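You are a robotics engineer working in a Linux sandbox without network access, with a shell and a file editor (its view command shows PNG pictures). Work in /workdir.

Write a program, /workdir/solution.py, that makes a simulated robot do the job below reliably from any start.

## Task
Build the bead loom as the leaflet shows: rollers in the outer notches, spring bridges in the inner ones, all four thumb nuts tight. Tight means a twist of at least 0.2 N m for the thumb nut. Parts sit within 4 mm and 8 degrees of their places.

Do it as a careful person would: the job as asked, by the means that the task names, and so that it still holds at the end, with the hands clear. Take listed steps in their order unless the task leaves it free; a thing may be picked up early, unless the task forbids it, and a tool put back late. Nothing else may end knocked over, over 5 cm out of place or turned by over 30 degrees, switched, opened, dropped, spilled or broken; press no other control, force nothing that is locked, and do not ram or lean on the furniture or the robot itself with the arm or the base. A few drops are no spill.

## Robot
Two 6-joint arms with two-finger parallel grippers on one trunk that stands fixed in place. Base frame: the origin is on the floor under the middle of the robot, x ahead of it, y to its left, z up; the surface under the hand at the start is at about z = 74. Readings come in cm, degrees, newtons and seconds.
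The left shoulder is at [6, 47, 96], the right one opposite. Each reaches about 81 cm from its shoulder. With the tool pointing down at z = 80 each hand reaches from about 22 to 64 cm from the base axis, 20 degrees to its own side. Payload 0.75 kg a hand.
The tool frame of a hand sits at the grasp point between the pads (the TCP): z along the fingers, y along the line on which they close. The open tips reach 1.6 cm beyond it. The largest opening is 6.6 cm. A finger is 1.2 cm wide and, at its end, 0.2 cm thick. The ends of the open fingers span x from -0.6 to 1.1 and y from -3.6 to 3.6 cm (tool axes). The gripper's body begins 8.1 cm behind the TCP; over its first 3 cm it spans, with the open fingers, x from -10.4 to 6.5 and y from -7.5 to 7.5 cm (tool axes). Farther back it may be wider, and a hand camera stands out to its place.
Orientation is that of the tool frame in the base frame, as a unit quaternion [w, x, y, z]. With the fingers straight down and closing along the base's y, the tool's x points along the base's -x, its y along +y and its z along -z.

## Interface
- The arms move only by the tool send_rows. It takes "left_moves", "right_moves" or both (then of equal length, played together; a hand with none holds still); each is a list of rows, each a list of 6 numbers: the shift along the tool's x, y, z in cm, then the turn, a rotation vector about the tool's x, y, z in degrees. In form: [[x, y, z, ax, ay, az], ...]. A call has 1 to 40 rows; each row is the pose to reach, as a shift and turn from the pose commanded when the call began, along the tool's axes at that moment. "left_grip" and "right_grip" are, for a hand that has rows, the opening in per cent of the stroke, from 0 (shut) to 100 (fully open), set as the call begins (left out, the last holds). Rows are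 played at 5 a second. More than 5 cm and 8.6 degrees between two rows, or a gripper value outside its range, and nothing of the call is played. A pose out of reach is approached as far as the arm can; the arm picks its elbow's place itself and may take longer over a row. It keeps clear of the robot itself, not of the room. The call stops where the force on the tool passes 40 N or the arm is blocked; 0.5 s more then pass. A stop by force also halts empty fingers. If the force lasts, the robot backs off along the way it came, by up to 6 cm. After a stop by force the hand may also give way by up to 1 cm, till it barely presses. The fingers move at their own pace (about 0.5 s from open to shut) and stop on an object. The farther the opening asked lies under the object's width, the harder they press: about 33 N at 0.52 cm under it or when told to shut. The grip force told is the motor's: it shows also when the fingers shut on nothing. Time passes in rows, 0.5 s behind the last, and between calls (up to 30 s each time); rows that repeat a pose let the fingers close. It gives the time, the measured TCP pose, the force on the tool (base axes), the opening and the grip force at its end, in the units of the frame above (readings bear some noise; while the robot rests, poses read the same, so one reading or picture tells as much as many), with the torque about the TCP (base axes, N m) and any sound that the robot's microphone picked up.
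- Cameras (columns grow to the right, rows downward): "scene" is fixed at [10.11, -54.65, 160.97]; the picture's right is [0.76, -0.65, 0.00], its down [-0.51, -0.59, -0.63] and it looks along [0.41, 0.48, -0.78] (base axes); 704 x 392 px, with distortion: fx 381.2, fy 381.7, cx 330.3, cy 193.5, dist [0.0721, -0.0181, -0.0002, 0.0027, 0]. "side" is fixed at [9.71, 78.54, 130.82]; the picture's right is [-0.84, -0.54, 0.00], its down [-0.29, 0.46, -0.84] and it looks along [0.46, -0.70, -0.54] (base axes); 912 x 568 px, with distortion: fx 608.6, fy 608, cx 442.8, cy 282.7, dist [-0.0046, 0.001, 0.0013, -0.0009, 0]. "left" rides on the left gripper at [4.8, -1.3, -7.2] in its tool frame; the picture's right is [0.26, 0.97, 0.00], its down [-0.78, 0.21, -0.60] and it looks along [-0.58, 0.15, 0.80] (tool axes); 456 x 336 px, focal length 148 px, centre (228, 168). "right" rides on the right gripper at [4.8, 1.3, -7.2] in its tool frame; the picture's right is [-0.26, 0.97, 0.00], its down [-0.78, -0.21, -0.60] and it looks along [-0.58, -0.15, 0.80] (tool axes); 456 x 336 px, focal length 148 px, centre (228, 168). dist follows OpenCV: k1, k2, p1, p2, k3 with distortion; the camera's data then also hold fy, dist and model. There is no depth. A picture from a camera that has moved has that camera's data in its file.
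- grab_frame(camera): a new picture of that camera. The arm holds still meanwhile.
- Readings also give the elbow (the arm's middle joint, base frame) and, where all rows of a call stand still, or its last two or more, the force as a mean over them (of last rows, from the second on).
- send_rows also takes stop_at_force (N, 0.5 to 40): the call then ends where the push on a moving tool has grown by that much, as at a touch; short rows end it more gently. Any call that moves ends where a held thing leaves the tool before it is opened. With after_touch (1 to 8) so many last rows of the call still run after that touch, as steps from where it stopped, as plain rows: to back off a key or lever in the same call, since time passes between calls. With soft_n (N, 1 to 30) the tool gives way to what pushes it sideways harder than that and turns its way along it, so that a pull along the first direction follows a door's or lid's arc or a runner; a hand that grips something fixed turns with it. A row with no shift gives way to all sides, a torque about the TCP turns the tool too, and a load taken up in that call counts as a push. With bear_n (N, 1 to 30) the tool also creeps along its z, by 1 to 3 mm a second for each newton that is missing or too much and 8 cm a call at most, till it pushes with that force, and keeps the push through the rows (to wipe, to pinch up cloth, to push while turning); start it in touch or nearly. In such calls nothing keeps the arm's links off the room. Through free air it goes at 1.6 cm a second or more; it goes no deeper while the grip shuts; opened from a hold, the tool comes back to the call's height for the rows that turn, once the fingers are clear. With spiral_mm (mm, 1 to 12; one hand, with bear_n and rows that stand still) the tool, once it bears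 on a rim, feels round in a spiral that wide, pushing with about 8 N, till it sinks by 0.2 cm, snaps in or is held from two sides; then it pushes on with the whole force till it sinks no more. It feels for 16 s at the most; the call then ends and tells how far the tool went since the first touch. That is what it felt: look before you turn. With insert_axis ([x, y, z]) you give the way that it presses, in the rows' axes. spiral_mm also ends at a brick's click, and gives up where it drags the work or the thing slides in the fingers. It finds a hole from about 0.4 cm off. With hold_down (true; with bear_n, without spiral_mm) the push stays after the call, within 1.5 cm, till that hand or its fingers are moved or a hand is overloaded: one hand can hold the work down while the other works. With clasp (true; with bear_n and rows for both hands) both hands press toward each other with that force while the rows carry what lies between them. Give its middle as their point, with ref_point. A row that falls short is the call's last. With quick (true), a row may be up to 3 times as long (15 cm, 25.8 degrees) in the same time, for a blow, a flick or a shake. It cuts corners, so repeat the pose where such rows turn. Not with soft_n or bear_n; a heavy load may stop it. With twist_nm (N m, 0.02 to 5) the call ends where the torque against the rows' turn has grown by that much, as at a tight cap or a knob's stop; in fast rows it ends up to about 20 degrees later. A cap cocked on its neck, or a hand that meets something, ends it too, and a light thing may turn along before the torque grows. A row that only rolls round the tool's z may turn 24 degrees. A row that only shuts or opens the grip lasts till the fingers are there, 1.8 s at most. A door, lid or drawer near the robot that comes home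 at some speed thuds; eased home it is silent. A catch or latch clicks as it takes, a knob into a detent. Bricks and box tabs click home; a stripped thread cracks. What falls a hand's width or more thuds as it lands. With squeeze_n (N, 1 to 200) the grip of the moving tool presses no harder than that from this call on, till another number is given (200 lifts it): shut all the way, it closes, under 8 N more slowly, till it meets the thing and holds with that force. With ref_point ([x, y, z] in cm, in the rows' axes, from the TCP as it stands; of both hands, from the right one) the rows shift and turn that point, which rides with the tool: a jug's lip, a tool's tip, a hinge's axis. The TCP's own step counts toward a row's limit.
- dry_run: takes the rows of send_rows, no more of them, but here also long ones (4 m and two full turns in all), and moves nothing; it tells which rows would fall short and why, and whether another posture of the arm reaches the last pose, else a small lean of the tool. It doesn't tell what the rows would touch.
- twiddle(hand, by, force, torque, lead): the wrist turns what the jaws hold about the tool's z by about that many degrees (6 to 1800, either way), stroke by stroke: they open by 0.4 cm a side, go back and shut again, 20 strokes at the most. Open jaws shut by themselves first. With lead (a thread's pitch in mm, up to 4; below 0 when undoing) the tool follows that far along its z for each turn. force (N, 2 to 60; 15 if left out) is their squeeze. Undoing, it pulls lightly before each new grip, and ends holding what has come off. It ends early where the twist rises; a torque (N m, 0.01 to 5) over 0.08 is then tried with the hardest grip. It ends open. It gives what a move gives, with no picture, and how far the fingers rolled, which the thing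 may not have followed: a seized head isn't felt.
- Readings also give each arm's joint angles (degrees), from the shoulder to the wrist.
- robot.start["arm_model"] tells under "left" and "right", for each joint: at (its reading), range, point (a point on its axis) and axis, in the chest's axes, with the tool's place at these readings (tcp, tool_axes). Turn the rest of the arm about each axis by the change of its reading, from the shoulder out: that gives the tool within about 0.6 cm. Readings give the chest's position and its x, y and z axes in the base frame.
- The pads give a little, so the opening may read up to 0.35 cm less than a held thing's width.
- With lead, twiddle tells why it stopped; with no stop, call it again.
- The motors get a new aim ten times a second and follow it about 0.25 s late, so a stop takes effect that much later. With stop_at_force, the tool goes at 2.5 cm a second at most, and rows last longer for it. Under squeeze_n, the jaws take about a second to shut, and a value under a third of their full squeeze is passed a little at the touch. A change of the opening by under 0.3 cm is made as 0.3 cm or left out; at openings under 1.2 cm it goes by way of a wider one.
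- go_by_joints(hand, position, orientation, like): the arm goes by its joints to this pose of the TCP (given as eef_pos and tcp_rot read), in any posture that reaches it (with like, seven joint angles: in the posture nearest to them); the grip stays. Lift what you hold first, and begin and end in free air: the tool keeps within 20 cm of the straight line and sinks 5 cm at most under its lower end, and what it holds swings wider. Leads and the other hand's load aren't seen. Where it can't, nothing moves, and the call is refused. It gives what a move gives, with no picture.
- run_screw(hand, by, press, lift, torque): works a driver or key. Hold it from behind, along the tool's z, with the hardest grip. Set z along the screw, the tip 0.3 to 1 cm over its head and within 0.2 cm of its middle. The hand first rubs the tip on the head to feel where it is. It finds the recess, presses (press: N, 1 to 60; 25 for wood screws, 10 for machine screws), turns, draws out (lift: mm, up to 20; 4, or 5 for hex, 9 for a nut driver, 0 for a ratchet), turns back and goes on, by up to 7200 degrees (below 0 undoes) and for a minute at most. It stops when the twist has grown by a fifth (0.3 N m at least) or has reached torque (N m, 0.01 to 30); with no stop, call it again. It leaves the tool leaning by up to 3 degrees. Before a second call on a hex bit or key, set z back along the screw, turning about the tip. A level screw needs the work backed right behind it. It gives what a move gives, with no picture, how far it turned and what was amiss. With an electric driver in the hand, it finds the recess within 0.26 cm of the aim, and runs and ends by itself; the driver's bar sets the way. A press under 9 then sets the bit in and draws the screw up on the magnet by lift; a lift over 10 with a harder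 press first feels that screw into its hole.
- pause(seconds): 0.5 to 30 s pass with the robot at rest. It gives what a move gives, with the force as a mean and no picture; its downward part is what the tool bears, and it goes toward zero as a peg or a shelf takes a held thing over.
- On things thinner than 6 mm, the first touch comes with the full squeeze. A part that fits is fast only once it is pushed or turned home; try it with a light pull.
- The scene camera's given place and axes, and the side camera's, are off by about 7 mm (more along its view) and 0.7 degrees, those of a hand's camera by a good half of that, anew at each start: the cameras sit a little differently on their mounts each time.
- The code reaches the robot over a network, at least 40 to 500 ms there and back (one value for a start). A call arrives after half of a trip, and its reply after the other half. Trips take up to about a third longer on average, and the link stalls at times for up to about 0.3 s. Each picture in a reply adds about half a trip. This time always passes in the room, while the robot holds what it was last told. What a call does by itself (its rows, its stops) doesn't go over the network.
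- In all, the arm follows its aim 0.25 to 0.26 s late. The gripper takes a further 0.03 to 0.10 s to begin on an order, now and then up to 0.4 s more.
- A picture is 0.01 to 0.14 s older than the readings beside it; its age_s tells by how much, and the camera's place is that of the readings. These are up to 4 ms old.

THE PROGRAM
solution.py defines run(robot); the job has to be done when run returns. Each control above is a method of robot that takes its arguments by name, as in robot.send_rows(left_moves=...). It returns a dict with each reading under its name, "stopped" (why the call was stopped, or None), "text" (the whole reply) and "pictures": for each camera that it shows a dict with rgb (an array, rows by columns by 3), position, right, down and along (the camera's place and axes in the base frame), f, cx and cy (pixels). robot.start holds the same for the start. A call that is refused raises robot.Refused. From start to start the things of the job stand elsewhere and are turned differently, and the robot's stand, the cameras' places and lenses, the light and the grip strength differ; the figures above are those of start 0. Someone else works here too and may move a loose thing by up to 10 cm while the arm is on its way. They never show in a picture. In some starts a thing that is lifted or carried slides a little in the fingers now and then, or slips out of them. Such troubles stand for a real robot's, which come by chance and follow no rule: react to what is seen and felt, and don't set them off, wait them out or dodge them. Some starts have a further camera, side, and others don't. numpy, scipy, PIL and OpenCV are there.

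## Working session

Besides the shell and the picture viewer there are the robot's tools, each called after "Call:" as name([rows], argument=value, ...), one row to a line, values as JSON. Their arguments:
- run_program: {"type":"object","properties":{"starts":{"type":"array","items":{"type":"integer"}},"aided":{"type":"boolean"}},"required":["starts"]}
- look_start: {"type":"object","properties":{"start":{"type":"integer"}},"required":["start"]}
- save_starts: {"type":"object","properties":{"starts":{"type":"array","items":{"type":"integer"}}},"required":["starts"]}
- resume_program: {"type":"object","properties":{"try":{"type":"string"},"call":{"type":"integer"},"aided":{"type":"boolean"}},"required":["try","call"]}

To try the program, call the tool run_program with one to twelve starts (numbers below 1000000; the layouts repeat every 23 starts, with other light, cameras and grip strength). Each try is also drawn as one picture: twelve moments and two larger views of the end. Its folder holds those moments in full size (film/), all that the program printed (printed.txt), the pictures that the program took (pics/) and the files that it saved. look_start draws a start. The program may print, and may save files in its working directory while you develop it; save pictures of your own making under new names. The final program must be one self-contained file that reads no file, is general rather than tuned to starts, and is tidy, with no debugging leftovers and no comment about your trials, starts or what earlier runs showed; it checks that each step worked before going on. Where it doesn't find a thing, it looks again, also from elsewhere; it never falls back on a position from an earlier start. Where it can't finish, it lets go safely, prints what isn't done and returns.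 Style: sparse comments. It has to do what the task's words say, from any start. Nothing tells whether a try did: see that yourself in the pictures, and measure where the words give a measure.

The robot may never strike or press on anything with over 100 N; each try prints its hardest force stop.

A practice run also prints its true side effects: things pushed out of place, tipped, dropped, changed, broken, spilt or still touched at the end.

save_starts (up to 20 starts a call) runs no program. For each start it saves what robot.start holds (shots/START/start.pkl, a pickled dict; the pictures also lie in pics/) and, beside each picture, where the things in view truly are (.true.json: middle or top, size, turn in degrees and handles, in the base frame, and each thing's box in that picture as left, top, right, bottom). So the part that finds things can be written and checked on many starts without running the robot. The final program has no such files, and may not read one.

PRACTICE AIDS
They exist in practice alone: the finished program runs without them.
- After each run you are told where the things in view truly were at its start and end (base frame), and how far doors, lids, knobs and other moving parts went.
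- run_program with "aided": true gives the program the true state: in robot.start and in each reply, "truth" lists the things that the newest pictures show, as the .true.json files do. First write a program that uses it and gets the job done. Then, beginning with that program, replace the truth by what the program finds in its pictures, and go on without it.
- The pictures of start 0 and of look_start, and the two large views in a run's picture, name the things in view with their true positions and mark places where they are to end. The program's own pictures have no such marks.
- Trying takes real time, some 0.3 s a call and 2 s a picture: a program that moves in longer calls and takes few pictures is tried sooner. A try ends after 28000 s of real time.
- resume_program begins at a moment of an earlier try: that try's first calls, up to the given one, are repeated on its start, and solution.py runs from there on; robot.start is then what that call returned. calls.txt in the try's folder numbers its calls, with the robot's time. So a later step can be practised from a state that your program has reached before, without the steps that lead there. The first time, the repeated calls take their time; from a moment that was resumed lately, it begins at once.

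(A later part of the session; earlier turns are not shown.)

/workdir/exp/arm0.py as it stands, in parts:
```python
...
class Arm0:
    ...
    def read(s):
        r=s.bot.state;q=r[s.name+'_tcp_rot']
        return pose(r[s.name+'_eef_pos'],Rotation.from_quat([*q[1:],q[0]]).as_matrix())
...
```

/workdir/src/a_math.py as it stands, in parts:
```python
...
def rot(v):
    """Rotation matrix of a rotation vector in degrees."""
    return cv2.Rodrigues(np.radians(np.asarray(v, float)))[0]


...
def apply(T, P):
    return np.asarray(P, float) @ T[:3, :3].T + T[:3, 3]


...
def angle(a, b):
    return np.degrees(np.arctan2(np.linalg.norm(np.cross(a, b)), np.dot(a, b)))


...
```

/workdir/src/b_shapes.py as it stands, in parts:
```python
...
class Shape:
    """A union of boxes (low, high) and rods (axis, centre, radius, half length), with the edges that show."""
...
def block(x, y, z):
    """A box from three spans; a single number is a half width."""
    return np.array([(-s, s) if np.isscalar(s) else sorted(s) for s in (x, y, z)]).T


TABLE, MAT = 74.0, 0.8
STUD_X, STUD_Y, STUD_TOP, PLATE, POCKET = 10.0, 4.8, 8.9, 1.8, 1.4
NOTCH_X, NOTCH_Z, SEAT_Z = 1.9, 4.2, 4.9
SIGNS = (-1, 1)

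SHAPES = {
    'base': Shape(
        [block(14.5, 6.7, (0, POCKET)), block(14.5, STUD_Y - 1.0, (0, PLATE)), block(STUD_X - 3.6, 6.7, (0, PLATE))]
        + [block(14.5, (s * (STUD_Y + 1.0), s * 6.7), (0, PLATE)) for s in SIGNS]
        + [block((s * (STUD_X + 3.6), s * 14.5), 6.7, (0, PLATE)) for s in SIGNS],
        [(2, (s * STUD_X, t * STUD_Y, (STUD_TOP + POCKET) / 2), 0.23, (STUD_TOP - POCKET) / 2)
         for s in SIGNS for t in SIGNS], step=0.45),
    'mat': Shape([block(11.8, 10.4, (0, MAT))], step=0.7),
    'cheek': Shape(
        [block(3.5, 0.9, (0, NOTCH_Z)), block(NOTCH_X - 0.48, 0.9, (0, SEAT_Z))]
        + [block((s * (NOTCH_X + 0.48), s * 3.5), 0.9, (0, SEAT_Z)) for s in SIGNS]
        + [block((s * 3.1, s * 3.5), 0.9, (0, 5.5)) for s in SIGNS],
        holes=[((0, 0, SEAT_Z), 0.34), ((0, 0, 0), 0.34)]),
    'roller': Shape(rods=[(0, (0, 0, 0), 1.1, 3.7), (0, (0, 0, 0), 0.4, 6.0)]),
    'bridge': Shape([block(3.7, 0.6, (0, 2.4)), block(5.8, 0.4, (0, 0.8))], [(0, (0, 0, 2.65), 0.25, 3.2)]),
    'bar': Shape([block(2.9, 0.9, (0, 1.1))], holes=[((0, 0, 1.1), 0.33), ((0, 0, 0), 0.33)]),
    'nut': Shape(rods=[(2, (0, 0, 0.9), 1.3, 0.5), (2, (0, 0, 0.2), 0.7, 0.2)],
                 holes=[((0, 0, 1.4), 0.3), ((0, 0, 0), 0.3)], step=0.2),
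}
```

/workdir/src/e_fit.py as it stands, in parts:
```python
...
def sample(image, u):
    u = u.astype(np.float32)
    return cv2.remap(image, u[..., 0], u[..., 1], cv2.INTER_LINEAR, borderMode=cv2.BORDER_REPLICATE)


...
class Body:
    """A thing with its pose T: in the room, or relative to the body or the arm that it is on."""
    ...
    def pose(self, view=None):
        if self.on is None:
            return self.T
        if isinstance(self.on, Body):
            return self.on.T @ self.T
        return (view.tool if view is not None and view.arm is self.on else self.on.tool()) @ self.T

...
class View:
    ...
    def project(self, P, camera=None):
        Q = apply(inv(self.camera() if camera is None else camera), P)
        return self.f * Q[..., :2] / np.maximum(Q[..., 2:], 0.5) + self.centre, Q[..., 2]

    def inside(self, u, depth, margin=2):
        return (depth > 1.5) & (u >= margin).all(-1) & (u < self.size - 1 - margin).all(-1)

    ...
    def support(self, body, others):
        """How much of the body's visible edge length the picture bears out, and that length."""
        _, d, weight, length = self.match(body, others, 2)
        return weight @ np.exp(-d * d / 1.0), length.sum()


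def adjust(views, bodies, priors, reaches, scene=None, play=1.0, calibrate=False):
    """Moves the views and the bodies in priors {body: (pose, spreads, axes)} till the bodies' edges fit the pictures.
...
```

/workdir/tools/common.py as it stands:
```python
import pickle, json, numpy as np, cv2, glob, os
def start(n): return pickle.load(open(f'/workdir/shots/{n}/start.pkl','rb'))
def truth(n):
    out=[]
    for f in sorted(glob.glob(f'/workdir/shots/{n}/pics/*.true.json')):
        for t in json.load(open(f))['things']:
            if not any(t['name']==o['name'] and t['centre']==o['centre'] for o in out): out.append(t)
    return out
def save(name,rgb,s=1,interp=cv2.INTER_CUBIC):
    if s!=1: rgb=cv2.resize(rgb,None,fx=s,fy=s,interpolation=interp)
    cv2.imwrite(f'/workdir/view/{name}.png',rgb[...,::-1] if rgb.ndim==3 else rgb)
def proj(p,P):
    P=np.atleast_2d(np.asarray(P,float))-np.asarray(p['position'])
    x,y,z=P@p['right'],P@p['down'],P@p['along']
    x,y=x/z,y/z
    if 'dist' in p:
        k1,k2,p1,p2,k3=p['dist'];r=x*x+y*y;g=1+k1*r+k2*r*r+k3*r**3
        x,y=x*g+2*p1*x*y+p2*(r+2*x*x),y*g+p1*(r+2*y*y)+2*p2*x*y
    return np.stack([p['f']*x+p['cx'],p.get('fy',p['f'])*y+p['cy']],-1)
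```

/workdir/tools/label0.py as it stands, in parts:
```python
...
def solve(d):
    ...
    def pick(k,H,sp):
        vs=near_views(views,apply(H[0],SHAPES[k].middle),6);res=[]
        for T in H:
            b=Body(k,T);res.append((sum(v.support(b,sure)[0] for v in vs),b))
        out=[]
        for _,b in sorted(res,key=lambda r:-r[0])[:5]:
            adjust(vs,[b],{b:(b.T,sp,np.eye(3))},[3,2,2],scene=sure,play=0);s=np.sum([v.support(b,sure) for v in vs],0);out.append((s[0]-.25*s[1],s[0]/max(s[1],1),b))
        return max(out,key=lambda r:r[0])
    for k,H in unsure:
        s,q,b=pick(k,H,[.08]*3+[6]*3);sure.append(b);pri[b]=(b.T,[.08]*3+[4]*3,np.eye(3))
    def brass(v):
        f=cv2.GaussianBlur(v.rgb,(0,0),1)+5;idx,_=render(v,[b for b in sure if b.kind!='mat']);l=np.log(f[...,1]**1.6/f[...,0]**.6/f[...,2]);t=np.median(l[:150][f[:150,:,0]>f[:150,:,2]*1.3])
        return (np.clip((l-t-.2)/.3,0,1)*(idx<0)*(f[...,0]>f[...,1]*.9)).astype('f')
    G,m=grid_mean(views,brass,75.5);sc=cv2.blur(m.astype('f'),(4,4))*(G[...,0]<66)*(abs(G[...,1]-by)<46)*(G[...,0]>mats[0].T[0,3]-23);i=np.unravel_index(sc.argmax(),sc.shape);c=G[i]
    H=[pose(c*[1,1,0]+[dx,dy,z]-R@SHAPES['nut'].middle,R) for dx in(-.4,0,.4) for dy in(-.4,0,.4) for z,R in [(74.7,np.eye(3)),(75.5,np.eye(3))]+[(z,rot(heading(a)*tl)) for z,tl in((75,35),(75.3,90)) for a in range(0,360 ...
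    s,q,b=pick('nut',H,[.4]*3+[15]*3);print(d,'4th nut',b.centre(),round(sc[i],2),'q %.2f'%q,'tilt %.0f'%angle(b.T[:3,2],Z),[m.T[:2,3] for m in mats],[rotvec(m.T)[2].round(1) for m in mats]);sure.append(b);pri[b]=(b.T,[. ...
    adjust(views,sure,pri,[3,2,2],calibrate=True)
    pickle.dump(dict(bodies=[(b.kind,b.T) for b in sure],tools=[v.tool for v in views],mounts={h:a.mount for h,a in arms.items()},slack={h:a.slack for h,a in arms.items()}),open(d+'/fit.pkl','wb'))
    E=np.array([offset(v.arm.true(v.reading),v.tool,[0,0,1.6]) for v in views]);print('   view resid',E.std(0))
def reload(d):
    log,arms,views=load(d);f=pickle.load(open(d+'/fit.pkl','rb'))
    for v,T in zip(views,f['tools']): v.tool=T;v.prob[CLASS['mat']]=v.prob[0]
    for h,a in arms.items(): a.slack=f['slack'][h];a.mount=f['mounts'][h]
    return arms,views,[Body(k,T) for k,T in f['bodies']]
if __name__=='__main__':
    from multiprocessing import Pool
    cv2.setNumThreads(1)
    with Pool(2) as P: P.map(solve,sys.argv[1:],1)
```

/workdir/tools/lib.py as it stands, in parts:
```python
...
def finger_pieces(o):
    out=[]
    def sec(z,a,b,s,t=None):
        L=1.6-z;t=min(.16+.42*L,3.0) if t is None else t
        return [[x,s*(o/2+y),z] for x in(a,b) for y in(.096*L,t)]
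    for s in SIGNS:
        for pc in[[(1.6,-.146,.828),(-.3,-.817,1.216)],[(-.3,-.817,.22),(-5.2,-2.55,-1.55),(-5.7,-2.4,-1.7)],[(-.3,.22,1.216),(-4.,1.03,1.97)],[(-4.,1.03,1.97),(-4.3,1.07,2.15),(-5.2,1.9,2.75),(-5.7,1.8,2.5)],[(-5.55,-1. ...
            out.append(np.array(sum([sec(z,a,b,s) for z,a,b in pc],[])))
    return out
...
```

View /workdir/view/a.png

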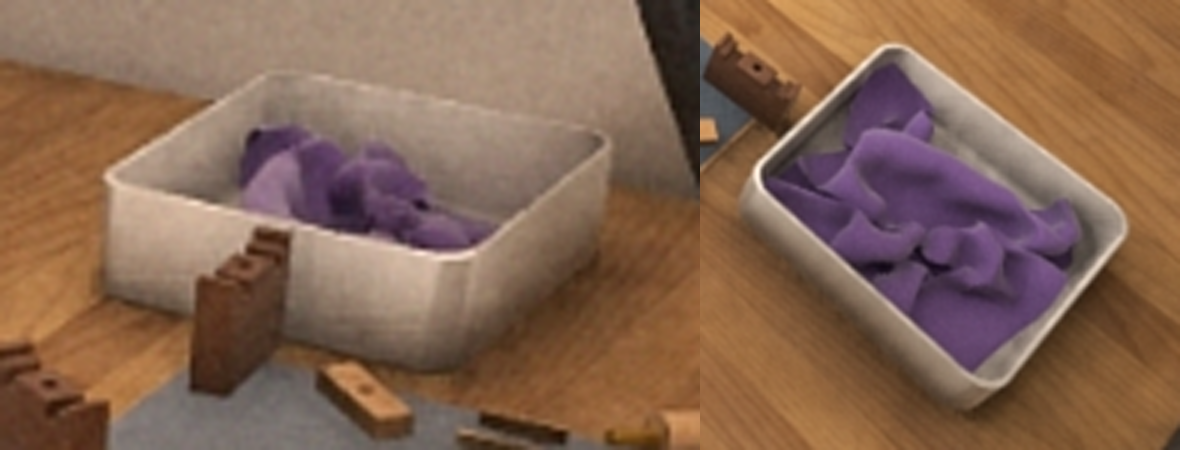

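Call:
run_program(starts=[0,3,7,8,11,12,13,18,20,22], aided=true)

```text
start 0: the program ran to its end; ended at 225 s after 162 calls; force stops 0; side effects: none; picture: runs/006_start0/film.png
truly, at the start (base frame, cm): loom base middle [48.8, -2.4, 78.4], turned -98.0 degrees; warp roller middle [42.8, 45.1, 75.1], turned 106.0 degrees; spring bridge middle [51.5, 30.4, 76.3], turned 89.0 degrees; loom cheek middle [65.4, 29.9, 77.5], turned -178.0 degrees; clamp bar middle [58.2, 23.2, 75.3], turned -85.0 degrees; loom cheek middle [77.5, 36.8, 76.7], turned 108.0 degrees; clamp bar middle [54.7, 22.9, 75.3], turned 104.0 degrees; warp roller middle [41.5, -42.4, 75.6], turned -37.0 degrees; spring bridge middle [47.7, -26.1, 76.3], turned -159.0 degrees; loom cheek middle [64.0, -22.8, 77.5], turned -33.0 degrees; clamp bar middle [53.6, -24.1, 75.3], turned 66.0 degrees; loom cheek middle [63.1, -38.9, 77.5], turned -86.0 degrees; clamp bar middle [56.3, -37.7, 75.3], turned -39.0 degrees; thumb nut middle [42.4, 19.2, 75.3], turned 95.0 degrees; thumb nut middle [61.5, 34.6, 75.5], turned 115.0 degrees; thumb nut middle [40.6, -23.2, 74.8], turned -178.0 degrees
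truly, at the end (base frame, cm): loom base middle [48.8, -2.4, 78.4], turned -98.0 degrees; warp roller middle [42.8, 45.1, 75.1], turned 106.0 degrees; spring bridge middle [51.5, 30.4, 76.3], turned 89.0 degrees; loom cheek middle [65.4, 29.9, 77.5], turned -178.0 degrees; clamp bar middle [58.2, 23.2, 75.3], turned -85.0 degrees; loom cheek middle [77.5, 36.8, 76.7], turned 108.0 degrees; clamp bar middle [54.7, 22.9, 75.3], turned 104.0 degrees; warp roller middle [41.5, -42.4, 75.6], turned -37.0 degrees; spring bridge middle [47.7, -26.1, 76.3], turned -159.0 degrees; loom cheek middle [64.0, -22.8, 77.5], turned -33.0 degrees; clamp bar middle [53.6, -24.1, 75.3], turned 66.0 degrees; loom cheek middle [63.1, -38.9, 77.5], turned -86.0 degrees; clamp bar middle [56.3, -37.7, 75.3], turned -39.0 degrees; thumb nut middle [42.4, 19.2, 75.3], turned 95.0 degrees; thumb nut middle [61.5, 34.6, 75.5], turned 115.0 degrees; thumb nut middle [40.6, -23.2, 74.8], turned -178.0 degrees
54

start 3: the program ran to its end; ended at 197 s after 166 calls; force stops 0; side effects: none; picture: runs/006_start3/film.png
truly, at the start (base frame, cm): loom base middle [42.5, -9.6, 78.4], turned 177.0 degrees; warp roller middle [41.6, 27.3, 75.9], turned 82.0 degrees; spring bridge middle [30.7, 27.3, 74.6], turned -31.0 degrees; loom cheek middle [53.0, 18.4, 77.5], turned -88.0 degrees; clamp bar middle [47.3, 18.2, 75.3], turned -88.0 degrees; loom cheek middle [64.7, 30.5, 76.7], turned 161.0 degrees; clamp bar middle [41.8, 18.0, 75.3], turned -88.0 degrees; warp roller middle [32.5, -46.4, 75.9], turned 67.0 degrees; spring bridge middle [30.6, -39.2, 76.2], turned -89.0 degrees; loom cheek middle [69.1, -43.0, 76.7], turned 51.0 degrees; clamp bar middle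 [47.7, -41.7, 75.3], turned -32.0 degrees; loom cheek middle [51.9, -30.4, 77.5], turned -65.0 degrees; clamp bar middle [30.3, -32.7, 75.2], turned 9.0 degrees; thumb nut middle [32.0, 10.9, 74.7], turned -175.0 degrees; thumb nut middle [50.7, 30.9, 75.5], turned 81.0 degrees; thumb nut middle [43.9, -23.9, 74.7], turned -141.0 degrees
truly, at the end (base frame, cm): loom base middle [42.5, -9.6, 78.4], turned 177.0 degrees; warp roller middle [41.6, 27.3, 75.9], turned 82.0 degrees; spring bridge middle [30.7, 27.3, 74.6], turned -31.0 degrees; loom cheek middle [53.0, 18.4, 77.5], turned -88.0 degrees; clamp bar middle [47.3, 18.2, 75.3], turned -88.0 degrees; loom cheek middle [64.7, 30.5, 76.7], turned 161.0 degrees; clamp bar middle [41.8, 18.0, 75.3], turned -88.0 degrees; warp roller middle [32.5, -46.4, 75.9], turned 67.0 degrees; spring bridge middle [30.6, -39.2, 76.2], turned -89.0 degrees; loom cheek middle [69.1, -43.0, 76.7], turned 51.0 degrees; clamp bar middle [44.1, -33.6, 75.3], turned -33.0 degrees; loom cheek middle [51.9, -30.4, 77.5], turned -65.0 degrees; clamp bar middle [30.3, -32.7, 75.2], turned 9.0 degrees; thumb nut middle [32.0, 10.9, 74.7], turned -175.0 degrees; thumb nut middle [50.7, 30.9, 75.5], turned 81.0 degrees; thumb nut middle [43.9, -23.9, 74.7], turned -141.0 degrees
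55

start 7: the program ran to its end; ended at 163 s after 154 calls; force stops 0; side effects: none; picture: runs/006_start7/film.png
truly, at the start (base frame, cm): loom base middle [53.7, -6.9, 78.4], turned 177.0 degrees; warp roller middle [53.9, 23.8, 75.9], turned 141.0 degrees; spring bridge middle [40.4, 15.8, 75.5], turned -179.0 degrees; loom cheek middle [62.0, 12.3, 77.5], turned -90.0 degrees; clamp bar middle [56.3, 12.3, 75.3], turned -90.0 degrees; loom cheek middle [76.1, 23.2, 76.7], turned 112.0 degrees; clamp bar middle [50.8, 12.3, 75.3], turned -90.0 degrees; warp roller middle [46.7, -48.2, 75.9], turned -86.0 degrees; spring bridge middle [54.1, -42.5, 76.3], turned 69.0 degrees; loom cheek middle [63.8, -32.3, 77.5], turned -116.0 degrees; clamp bar middle [56.3, -35.3, 75.3], turned -90.0 degrees; loom cheek middle [68.8, -49.3, 75.3], turned 52.0 degrees; clamp bar middle [50.8, -35.3, 75.3], turned -90.0 degrees; thumb nut middle [56.6, 4.6, 74.7], turned 117.0 degrees; thumb nut middle [45.0, 14.9, 75.5], turned 90.0 degrees; thumb nut middle [40.5, -29.0, 74.7], turned -7.0 degrees
truly, at the end (base frame, cm): loom base middle [53.7, -6.9, 78.4], turned 177.0 degrees; warp roller middle [53.9, 23.8, 75.9], turned 141.0 degrees; spring bridge middle [40.4, 15.8, 75.5], turned -179.0 degrees; loom cheek middle [62.0, 12.3, 77.5], turned -90.0 degrees; clamp bar middle [56.3, 12.3, 75.3], turned -90.0 degrees; loom cheek middle [76.1, 23.2, 76.7], turned 112.0 degrees; clamp bar middle [50.8, 12.3, 75.3], turned -90.0 degrees; warp roller middle [46.7, -48.2, 75.9], turned -86.0 degrees; spring bridge middle [54.1, -42.5, 76.3], turned 69.0 degrees; loom cheek middle [63.8, -32.3, 77.5], turned -116.0 degrees; clamp bar middle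 [56.3, -35.3, 75.3], turned -90.0 degrees; loom cheek middle [68.8, -49.3, 75.3], turned 52.0 degrees; clamp bar middle [50.8, -35.3, 75.3], turned -90.0 degrees; thumb nut middle [56.6, 4.6, 74.7], turned 117.0 degrees; thumb nut middle [45.0, 14.9, 75.5], turned 90.0 degrees; thumb nut middle [40.5, -29.0, 74.7], turned -7.0 degrees
52

start 8: the program ran to its end; ended at 187 s after 164 calls; force stops 0; side effects: none; picture: runs/006_start8/film.png
truly, at the start (base frame, cm): loom base middle [47.9, 7.5, 78.4], turned 8.0 degrees; warp roller middle [44.5, 41.0, 75.9], turned -83.0 degrees; spring bridge middle [45.1, 36.1, 76.3], turned -83.0 degrees; loom cheek middle [65.7, 39.8, 76.7], turned -90.0 degrees; clamp bar middle [55.1, 37.0, 75.3], turned -42.0 degrees; loom cheek middle [71.8, 39.0, 76.7], turned -111.0 degrees; clamp bar middle [47.4, 28.6, 75.3], turned -83.0 degrees; warp roller middle [50.4, -32.5, 75.9], turned -94.0 degrees; spring bridge middle [50.8, -27.5, 76.3], turned -94.0 degrees; loom cheek middle [63.7, -20.6, 77.5], turned -94.0 degrees; clamp bar middle [58.0, -20.2, 75.3], turned -94.0 degrees; loom cheek middle [70.4, -33.1, 74.9], turned -105.0 degrees; clamp bar middle [52.6, -19.9, 75.3], turned -94.0 degrees; thumb nut middle [45.8, 19.6, 74.7], turned 93.0 degrees; thumb nut middle [40.8, 29.8, 75.5], turned -101.0 degrees; thumb nut middle [48.6, -16.3, 75.5], turned 26.0 degrees
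truly, at the end (base frame, cm): loom base middle [47.9, 7.5, 78.4], turned 8.0 degrees; warp roller middle [44.5, 41.0, 75.9], turned -83.0 degrees; spring bridge middle [45.1, 36.1, 76.3], turned -83.0 degrees; loom cheek middle [65.7, 39.8, 76.7], turned -90.0 degrees; clamp bar middle [55.1, 37.0, 75.3], turned -42.0 degrees; loom cheek middle [71.8, 39.0, 76.7], turned -111.0 degrees; clamp bar middle [47.4, 28.6, 75.3], turned -83.0 degrees; warp roller middle [50.4, -32.5, 75.9], turned -94.0 degrees; spring bridge middle [50.8, -27.5, 76.3], turned -94.0 degrees; loom cheek middle [63.7, -20.6, 77.5], turned -94.0 degrees; clamp bar middle [58.0, -20.2, 75.3], turned -94.0 degrees; loom cheek middle [70.4, -33.1, 74.9], turned -105.0 degrees; clamp bar middle [52.6, -19.9, 75.3], turned -94.0 degrees; thumb nut middle [45.8, 19.6, 74.7], turned 93.0 degrees; thumb nut middle [40.8, 29.8, 75.5], turned -101.0 degrees; thumb nut middle [48.6, -16.3, 75.5], turned 26.0 degrees
55

start 11: the program ran to its end; ended at 162 s after 157 calls; force stops 0; side effects: none; picture: runs/006_start11/film.png
truly, at the start (base frame, cm): loom base middle [53.2, 10.1, 78.4], turned 85.0 degrees; warp roller middle [29.0, 50.8, 75.1], turned -15.0 degrees; spring bridge middle [44.5, 40.0, 76.3], turned -90.0 degrees; loom cheek middle [57.0, 32.3, 77.5], turned -90.0 degrees; clamp bar middle [55.1, 40.9, 75.3], turned -60.0 degrees; loom cheek middle [74.2, 44.1, 76.7], turned -137.0 degrees; clamp bar middle [45.8, 32.3, 75.3], turned -90.0 degrees; warp roller middle [43.5, -27.5, 75.9], turned -87.0 degrees; spring bridge middle [43.3, -22.5, 76.3], turned -87.0 degrees; loom cheek middle [57.2, -16.4, 77.5], turned -173.0 degrees; clamp bar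 middle [53.3, -23.2, 75.3], turned -85.0 degrees; loom cheek middle [69.5, -27.6, 76.7], turned -105.0 degrees; clamp bar middle [54.2, -10.7, 75.3], turned 117.0 degrees; thumb nut middle [28.8, 22.3, 74.7], turned 161.0 degrees; thumb nut middle [42.8, 45.0, 75.6], turned -45.0 degrees; thumb nut middle [36.0, -32.0, 74.8], turned -147.0 degrees
truly, at the end (base frame, cm): loom base middle [53.2, 10.1, 78.4], turned 85.0 degrees; warp roller middle [29.0, 50.8, 75.1], turned -15.0 degrees; spring bridge middle [44.5, 40.0, 76.3], turned -90.0 degrees; loom cheek middle [57.0, 32.3, 77.5], turned -90.0 degrees; clamp bar middle [55.1, 40.9, 75.3], turned -60.0 degrees; loom cheek middle [74.2, 44.1, 76.7], turned -137.0 degrees; clamp bar middle [45.8, 32.3, 75.3], turned -90.0 degrees; warp roller middle [43.5, -27.5, 75.9], turned -87.0 degrees; spring bridge middle [43.3, -22.5, 76.3], turned -87.0 degrees; loom cheek middle [57.2, -16.4, 77.5], turned -173.0 degrees; clamp bar middle [53.3, -23.2, 75.3], turned -85.0 degrees; loom cheek middle [69.5, -27.6, 76.7], turned -105.0 degrees; clamp bar middle [54.2, -10.7, 75.3], turned 117.0 degrees; thumb nut middle [28.8, 22.3, 74.7], turned 161.0 degrees; thumb nut middle [42.8, 45.0, 75.6], turned -45.0 degrees; thumb nut middle [36.0, -32.0, 74.8], turned -147.0 degrees
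54

start 12: the program ran to its end; ended at 219 s after 165 calls; force stops 0; side effects: none; picture: runs/006_start12/film.png
truly, at the start (base frame, cm): loom base middle [40.7, -1.3, 78.4], turned 48.0 degrees; warp roller middle [44.5, 35.0, 75.9], turned -90.0 degrees; spring bridge middle [37.6, 27.2, 76.3], turned 82.0 degrees; loom cheek middle [57.0, 22.3, 77.5], turned -90.0 degrees; clamp bar middle [51.8, 24.5, 75.3], turned -14.0 degrees; loom cheek middle [73.1, 32.7, 76.7], turned -48.0 degrees; clamp bar middle [56.0, 32.8, 75.3], turned -49.0 degrees; warp roller middle [44.5, -38.0, 75.9], turned -90.0 degrees; spring bridge middle [44.5, -33.0, 76.3], turned -90.0 degrees; loom cheek middle [57.0, -25.3, 77.5], turned -90.0 degrees; clamp bar middle [52.7, -26.4, 75.3], turned 74.0 degrees; loom cheek middle [64.6, -39.2, 76.7], turned 25.0 degrees; clamp bar middle [49.0, -19.4, 74.9], turned 2.0 degrees; thumb nut middle [44.4, 16.4, 75.0], turned -173.0 degrees; thumb nut middle [35.6, 37.4, 74.8], turned -146.0 degrees; thumb nut middle [38.8, -19.6, 75.2], turned 129.0 degrees
truly, at the end (base frame, cm): loom base middle [40.7, -1.3, 78.4], turned 48.0 degrees; warp roller middle [44.5, 35.0, 75.9], turned -90.0 degrees; spring bridge middle [37.6, 27.2, 76.3], turned 82.0 degrees; loom cheek middle [57.0, 22.3, 77.5], turned -90.0 degrees; clamp bar middle [51.8, 24.5, 75.3], turned -14.0 degrees; loom cheek middle [73.1, 32.7, 76.7], turned -48.0 degrees; clamp bar middle [56.0, 32.8, 75.3], turned -49.0 degrees; warp roller middle [44.5, -38.0, 75.9], turned -90.0 degrees; spring bridge middle [44.5, -33.0, 76.3], turned -90.0 degrees; loom cheek middle [57.0, -25.3, 77.5], turned -90.0 degrees; clamp bar middle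 [52.7, -26.4, 75.3], turned 74.0 degrees; loom cheek middle [64.6, -39.2, 76.7], turned 25.0 degrees; clamp bar middle [49.0, -19.4, 74.9], turned 2.0 degrees; thumb nut middle [44.4, 16.4, 75.0], turned -173.0 degrees; thumb nut middle [35.6, 37.4, 74.8], turned -146.0 degrees; thumb nut middle [38.8, -19.6, 75.2], turned 129.0 degrees
55

start 13: the program ran to its end; ended at 196 s after 166 calls; force stops 0; side effects: none; picture: runs/006_start13/film.png
truly, at the start (base frame, cm): loom base middle [43.0, -4.4, 78.4], turned 5.0 degrees; warp roller middle [44.5, 30.0, 75.9], turned -90.0 degrees; spring bridge middle [44.5, 25.0, 76.3], turned -90.0 degrees; loom cheek middle [58.9, 19.1, 77.5], turned -35.0 degrees; clamp bar middle [45.0, 19.6, 75.3], turned -84.0 degrees; loom cheek middle [64.9, 28.7, 76.7], turned -123.0 degrees; clamp bar middle [35.8, 25.3, 74.9], turned -93.0 degrees; warp roller middle [44.2, -57.2, 75.1], turned -58.0 degrees; spring bridge middle [44.5, -37.2, 76.3], turned -94.0 degrees; loom cheek middle [65.0, -44.4, 76.7], turned -172.0 degrees; clamp bar middle [37.5, -30.8, 75.3], turned -118.0 degrees; loom cheek middle [58.8, -32.9, 77.5], turned -171.0 degrees; clamp bar middle [54.2, -24.5, 75.1], turned -167.0 degrees; thumb nut middle [44.6, 10.8, 75.3], turned -2.0 degrees; thumb nut middle [52.1, 19.7, 75.5], turned -72.0 degrees; thumb nut middle [42.8, -23.4, 75.0], turned 31.0 degrees
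truly, at the end (base frame, cm): loom base middle [43.0, -4.4, 78.4], turned 5.0 degrees; warp roller middle [44.5, 30.0, 75.9], turned -90.0 degrees; spring bridge middle [44.5, 25.0, 76.3], turned -90.0 degrees; loom cheek middle [58.9, 19.1, 77.5], turned -35.0 degrees; clamp bar middle [45.0, 19.6, 75.3], turned -84.0 degrees; loom cheek middle [64.9, 28.7, 76.7], turned -123.0 degrees; clamp bar middle [35.8, 25.3, 74.9], turned -93.0 degrees; warp roller middle [44.2, -57.2, 75.1], turned -58.0 degrees; spring bridge middle [44.5, -37.2, 76.3], turned -94.0 degrees; loom cheek middle [65.0, -44.4, 76.7], turned -172.0 degrees; clamp bar middle [37.5, -30.8, 75.3], turned -118.0 degrees; loom cheek middle [58.8, -32.9, 77.5], turned -171.0 degrees; clamp bar middle [54.2, -24.5, 75.1], turned -167.0 degrees; thumb nut middle [44.6, 10.8, 75.3], turned -2.0 degrees; thumb nut middle [52.1, 19.7, 75.5], turned -72.0 degrees; thumb nut middle [42.8, -23.4, 75.0], turned 31.0 degrees
55

start 18: the program ran to its end; ended at 237 s after 156 calls; force stops 0; side effects: none; picture: runs/006_start18/film.png
truly, at the start (base frame, cm): loom base middle [48.3, 4.4, 78.4], turned -31.0 degrees; warp roller middle [49.2, 41.6, 75.9], turned -85.0 degrees; spring bridge middle [49.6, 36.7, 76.3], turned -85.0 degrees; loom cheek middle [64.1, 29.7, 77.5], turned -167.0 degrees; clamp bar middle [57.0, 29.6, 75.3], turned -85.0 degrees; loom cheek middle [61.8, 40.4, 77.5], turned -85.0 degrees; clamp bar middle [51.6, 29.1, 75.3], turned -85.0 degrees; warp roller middle [51.2, -34.1, 75.7], turned 171.0 degrees; spring bridge middle [43.1, -33.7, 76.1], turned 178.0 degrees; loom cheek middle [62.0, -27.5, 77.5], turned 51.0 degrees; clamp bar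 middle [39.6, -23.0, 74.8], turned -86.0 degrees; loom cheek middle [72.5, -32.0, 76.7], turned -154.0 degrees; clamp bar middle [50.2, -19.6, 75.3], turned 40.0 degrees; thumb nut middle [53.9, 20.8, 74.7], turned 73.0 degrees; thumb nut middle [45.6, 31.2, 75.5], turned 95.0 degrees; thumb nut middle [60.6, -16.6, 75.5], turned -176.0 degrees
truly, at the end (base frame, cm): loom base middle [48.3, 4.4, 78.4], turned -31.0 degrees; warp roller middle [49.2, 41.6, 75.9], turned -85.0 degrees; spring bridge middle [49.6, 36.7, 76.3], turned -85.0 degrees; loom cheek middle [64.1, 29.7, 77.5], turned -167.0 degrees; clamp bar middle [57.0, 29.6, 75.3], turned -85.0 degrees; loom cheek middle [61.8, 40.4, 77.5], turned -85.0 degrees; clamp bar middle [51.6, 29.1, 75.3], turned -85.0 degrees; warp roller middle [51.2, -34.1, 75.7], turned 171.0 degrees; spring bridge middle [43.1, -33.7, 76.1], turned 178.0 degrees; loom cheek middle [62.0, -27.5, 77.5], turned 51.0 degrees; clamp bar middle [39.6, -23.0, 74.8], turned -86.0 degrees; loom cheek middle [72.5, -32.0, 76.7], turned -154.0 degrees; clamp bar middle [50.2, -19.6, 75.3], turned 40.0 degrees; thumb nut middle [53.9, 20.8, 74.7], turned 73.0 degrees; thumb nut middle [45.6, 31.2, 75.5], turned 95.0 degrees; thumb nut middle [60.6, -16.6, 75.5], turned -176.0 degrees
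54

start 20: the program ran to its end; ended at 212 s after 163 calls; force stops 0; side effects: none; picture: runs/006_start20/film.png
truly, at the start (base frame, cm): loom base middle [42.6, 0.3, 78.4], turned 177.0 degrees; warp roller middle [38.3, 52.7, 75.1], turned -116.0 degrees; spring bridge middle [39.5, 35.0, 76.3], turned -90.0 degrees; loom cheek middle [52.8, 28.9, 77.5], turned -41.0 degrees; clamp bar middle [42.6, 29.7, 75.3], turned -121.0 degrees; loom cheek middle [53.5, 38.3, 77.5], turned -136.0 degrees; clamp bar middle [30.8, 26.4, 74.9], turned -88.0 degrees; warp roller middle [46.1, -34.5, 75.9], turned 109.0 degrees; spring bridge middle [39.5, -28.0, 76.3], turned -90.0 degrees; loom cheek middle [52.3, -22.8, 77.5], turned 79.0 degrees; clamp bar middle [42.2, -14.1, 74.9], turned 178.0 degrees; loom cheek middle [63.2, -32.3, 76.7], turned -46.0 degrees; clamp bar middle [33.5, -34.4, 75.3], turned 86.0 degrees; thumb nut middle [37.4, 22.5, 75.5], turned 152.0 degrees; thumb nut middle [35.7, 28.7, 75.5], turned -150.0 degrees; thumb nut middle [33.4, -13.8, 75.3], turned -5.0 degrees
truly, at the end (base frame, cm): loom base middle [42.6, 0.3, 78.4], turned 177.0 degrees; warp roller middle [38.3, 52.7, 75.1], turned -116.0 degrees; spring bridge middle [39.5, 35.0, 76.3], turned -90.0 degrees; loom cheek middle [52.8, 28.9, 77.5], turned -41.0 degrees; clamp bar middle [42.6, 29.7, 75.3], turned -121.0 degrees; loom cheek middle [53.5, 38.3, 77.5], turned -136.0 degrees; clamp bar middle [30.8, 26.4, 74.9], turned -88.0 degrees; warp roller middle [46.1, -34.5, 75.9], turned 109.0 degrees; spring bridge middle [39.5, -28.0, 76.3], turned -90.0 degrees; loom cheek middle [52.3, -22.8, 77.5], turned 79.0 degrees; clamp bar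 middle [42.2, -14.1, 74.9], turned 178.0 degrees; loom cheek middle [63.2, -32.3, 76.7], turned -46.0 degrees; clamp bar middle [33.5, -34.4, 75.3], turned 86.0 degrees; thumb nut middle [37.4, 22.5, 75.5], turned 152.0 degrees; thumb nut middle [35.7, 28.7, 75.5], turned -150.0 degrees; thumb nut middle [33.4, -13.8, 75.3], turned -5.0 degrees
55

start 22: the program ran to its end; ended at 178 s after 160 calls; force stops 0; side effects: none; picture: runs/006_start22/film.png
truly, at the start (base frame, cm): loom base middle [43.9, -4.2, 78.4], turned -9.0 degrees; warp roller middle [44.5, 25.0, 75.9], turned -90.0 degrees; spring bridge middle [54.6, 30.6, 74.6], turned -81.0 degrees; loom cheek middle [66.6, 24.3, 76.7], turned -157.0 degrees; clamp bar middle [51.3, 12.3, 75.3], turned -90.0 degrees; loom cheek middle [57.0, 22.7, 77.5], turned -90.0 degrees; clamp bar middle [46.6, 13.9, 75.3], turned -97.0 degrees; warp roller middle [39.8, -52.2, 75.6], turned 16.0 degrees; spring bridge middle [40.1, -36.1, 76.3], turned -179.0 degrees; loom cheek middle [57.0, -35.3, 77.5], turned -90.0 degrees; clamp bar middle [51.6, -37.6, 75.3], turned -72.0 degrees; loom cheek middle [58.5, -46.4, 77.5], turned 53.0 degrees; clamp bar middle [45.8, -35.3, 75.3], turned -90.0 degrees; thumb nut middle [29.7, 9.7, 74.7], turned -71.0 degrees; thumb nut middle [41.9, 13.5, 75.5], turned -155.0 degrees; thumb nut middle [35.9, -30.9, 75.0], turned 101.0 degrees
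truly, at the end (base frame, cm): loom base middle [43.9, -4.2, 78.4], turned -9.0 degrees; warp roller middle [44.5, 25.0, 75.9], turned -90.0 degrees; spring bridge middle [54.6, 30.6, 74.6], turned -81.0 degrees; loom cheek middle [66.6, 24.3, 76.7], turned -157.0 degrees; clamp bar middle [51.3, 12.3, 75.3], turned -90.0 degrees; loom cheek middle [57.0, 22.7, 77.5], turned -90.0 degrees; clamp bar middle [46.6, 13.9, 75.3], turned -97.0 degrees; warp roller middle [39.8, -52.2, 75.6], turned 16.0 degrees; spring bridge middle [40.1, -36.1, 76.3], turned -179.0 degrees; loom cheek middle [57.0, -35.3, 77.5], turned -90.0 degrees; clamp bar middle [51.6, -37.6, 75.3], turned -72.0 degrees; loom cheek middle [58.5, -46.4, 77.5], turned 53.0 degrees; clamp bar middle [45.8, -35.3, 75.3], turned -90.0 degrees; thumb nut middle [29.7, 9.7, 74.7], turned -71.0 degrees; thumb nut middle [41.9, 13.5, 75.5], turned -155.0 degrees; thumb nut middle [35.9, -30.9, 75.0], turned 101.0 degrees
55
```

```bash
cd /workdir; python3 - <<'E'
s=open('/workdir/src/b_shapes.py').read()
i=s.index("TABLE, MAT =")
s=s[:i]+'''TABLE, MAT = 74.0, 0.8
STUD_X, STUD_Y, STUD_TOP, PLATE, POCKET = 10.0, 4.8, 8.9, 1.8, 1.4
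NOTCH_X, NOTCH_Z, SEAT_Z = 1.88, 4.12, 4.9
LEAFLET_LEAN = 30.0
SIGNS = (-1, 1)

SHAPES = {
    'base': Shape(
        [block(14.5, 6.7, (0, POCKET)), block(14.5, STUD_Y - 1.0, (0, PLATE)), block(STUD_X - 3.6, 6.7, (0, PLATE))]
        + [block(14.5, (s * (STUD_Y + 1.0), s * 6.7), (0, PLATE)) for s in SIGNS]
        + [block((s * (STUD_X + 3.6), s * 14.5), 6.7, (0, PLATE)) for s in SIGNS],
        [(2, (s * STUD_X, t * STUD_Y, (STUD_TOP + POCKET) / 2), 0.25, (STUD_TOP - POCKET) / 2)
         for s in SIGNS for t in SIGNS], step=0.45),
    'mat': Shape([block(11.8, 10.4, (0, MAT - 0.1)), block(11.4, 10.0, (0, MAT))], step=0.7),
    'leaflet': Shape([block((0, 0.2), 21.0, (0, 29.8))], step=1.0),
    'cheek': Shape(
        [block(3.5, 0.9, (0, NOTCH_Z)), block(NOTCH_X - 0.48, 0.9, (0, SEAT_Z))]
        + [block((s * (NOTCH_X + 0.48), s * 3.5), 0.9, (0, SEAT_Z)) for s in SIGNS]
        + [block((s * 3.1, s * 3.5), 0.9, (0, 5.5)) for s in SIGNS],
        holes=[((0, 0, SEAT_Z), 0.34), ((0, 0, 0), 0.34)]),
    'roller': Shape(rods=[(0, (0, 0, 0), 1.1, 3.7), (0, (0, 0, 0), 0.39, 6.0)]),
    'bridge': Shape([block(3.72, 0.6, (0, 2.4)), block(5.8, 0.4, (0, 0.8))], [(0, (0, 0, 2.62), 0.28, 3.2)]),
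    'bar': Shape([block(2.9, 0.9, (0, 1.1))], holes=[((0, 0, 1.1), 0.34), ((0, 0, 0), 0.34)]),
    'nut': Shape(rods=[(2, (0, 0, 0.9), 1.27, 0.5), (2, (0, 0, 0.2), 0.7, 0.2)],
                 holes=[((0, 0, 1.4), 0.3), ((0, 0, 0), 0.3)], step=0.2),
}
'''
open('/workdir/src/b_shapes.py','w').write(s)
s=open('/workdir/tools/lib.py').read()
s=s.replace("min(.16+.42*L,3.0)","min(.16+.42*L,2.3)").replace("(-5.2,1.9,2.75),(-5.7,1.8,2.5)","(-5.0,1.9,3.1),(-5.7,1.8,3.1)")
open('/workdir/tools/lib.py','w').write(s)
s=open('/workdir/tools/label0.py').read()
s=s.replace("out.append((s[0]-.25*s[1],s[0]/max(s[1],1),b))","out.append(((s[0]-.25*s[1])*(.75 if k=='nut' and len(H)>30 and angle(b.T[:3,2],Z)>15 else 1),s[0]/max(s[1],1),b))")
s=s.replace("    adjust(views,sure,pri,[3,2,2],calibrate=True)\n","""    adjust(views,sure,pri,[3,2,2],calibrate=True)
    for v in views:
        f=cv2.GaussianBlur(v.rgb,(0,0),.8);v.prob[CLASS['leaflet']]=((f.min(2)>110)&(f.min(2)>.68*f.max(2))&(f[...,0]>=f[...,2]*.97)).astype('f')
    vs=[v for v in views if v.tool[2,3]>87];best=[]
    for dx,dy,yaw in itertools.product(np.arange(13,30,1.5),np.arange(-15,15.1,3),range(-20,21,4)):
        T=pose([mats[1].T[0,3]+dx,by+dy,74.1],rot(Z*yaw)@rot(Y*30));g=np.array([[0,y,z] for y in np.arange(-20,21,4) for z in(1,3)]+[[0,y,z] for y in(-20,20) for z in range(1,29,3)]);o=g+np.where(abs(g[:,1:2])==20,np.sign(g[:,1:2])*[0,2.5,0],[0,0,-4]);sc=0
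        for v in vs[::3]:
            (a,za),(c,zc)=v.project(apply(T,g)),v.project(apply(T,o));ok=v.inside(a,za)&v.inside(c,zc);pr=v.prob[CLASS['leaflet']]
            sc+=((sample(pr,a[None])-sample(pr,c[None]))*sample(v.clear,a[None])*sample(v.clear,c[None])*ok).sum()
        best.append((sc,T))
    L=Body('leaflet',max(best,key=lambda r:r[0])[1]);adjust(views,[L],{L:(L.T,[2,2,.1,.2,1,4],np.eye(3))},[12,10,8,6,5,4,3,2],scene=sure,play=0);sure.append(L)
    s=np.sum([v.support(L,sure) for v in vs],0);print('   leaflet',L.T[:3,3]-[mats[1].T[0,3],by,0],'yaw %.1f lean %.1f q %.2f'%(np.degrees(np.arctan2(-L.T[0,1],L.T[1,1])),angle(L.T[:3,2],Z),s[0]/s[1]))
""")
open('/workdir/tools/label0.py','w').write(s)
E
cd tools; time python3 label0.py ../runs/00[56]_start* 2>&1 | sed 's/np.float64//g; s/array//g'
```

```text
../runs/005_start4 4th nut [ 51.56 -26.87  75.26] 0.55 q 0.53 tilt 92 [([ 48.66, -30.75]), ([48.65, 27.37])] [(0.1), (0.1)]
   leaflet [18.21 -7.54 74.43] yaw 4.2 lean 29.5 q 0.78
   view resid [0.07 0.09 0.08 0.14 0.17 0.18]
../runs/006_start0 4th nut [ 40.58 -28.51  74.99] 0.6 q 0.78 tilt 31 [([ 53.59, -30.32]), ([54.88, 28.16])] [(-0.1), (4.4)]
   leaflet [18.09 -5.26 74.31] yaw -1.2 lean 29.8 q 0.71
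   view resid [0.12 0.15 0.11 0.23 0.17 0.12]
../runs/006_start12 4th nut [ 39.54 -25.49  75.25] 0.6 q 0.43 tilt 89 [([ 48.66, -30.85]), ([48.65, 27.6 ])] [(-0.1), (0.0)]
   leaflet [20.06 -8.35 74.42] yaw -5.4 lean 29.5 q 0.80
   view resid [0.04 0.06 0.08 0.15 0.16 0.09]
../runs/006_start18 4th nut [ 44.46 -19.49  75.43] 0.45 q 0.65 tilt 1 [([ 52.8 , -22.59]), ([53.76, 34.5 ])] [(-1.2), (4.1)]
   leaflet [21.76 -3.17 74.37] yaw -13.6 lean 29.4 q 0.75
   view resid [0.14 0.1  0.1  0.19 0.21 0.08]
../runs/006_start22 4th nut [ 50.37 -49.29  75.44] 0.61 q 0.60 tilt 85 [([ 48.67, -40.82]), ([48.62, 17.8 ])] [(0.2), (0.0)]
   leaflet [19.84  3.55 74.34] yaw -8.0 lean 29.9 q 0.68
   view resid [0.06 0.08 0.09 0.16 0.16 0.11]
../runs/006_start7 4th nut [ 46.15 -35.49  75.46] 0.34 q 0.44 tilt 89 [([ 53.66, -40.79]), ([53.62, 17.74])] [(0.0), (0.0)]
   leaflet [20.87 -6.5  74.35] yaw -9.0 lean 29.3 q 0.81
   view resid [0.04 0.07 0.07 0.17 0.11 0.09]
real	6m14.765s
user	11m37.899s
sys	0m7.020s
```

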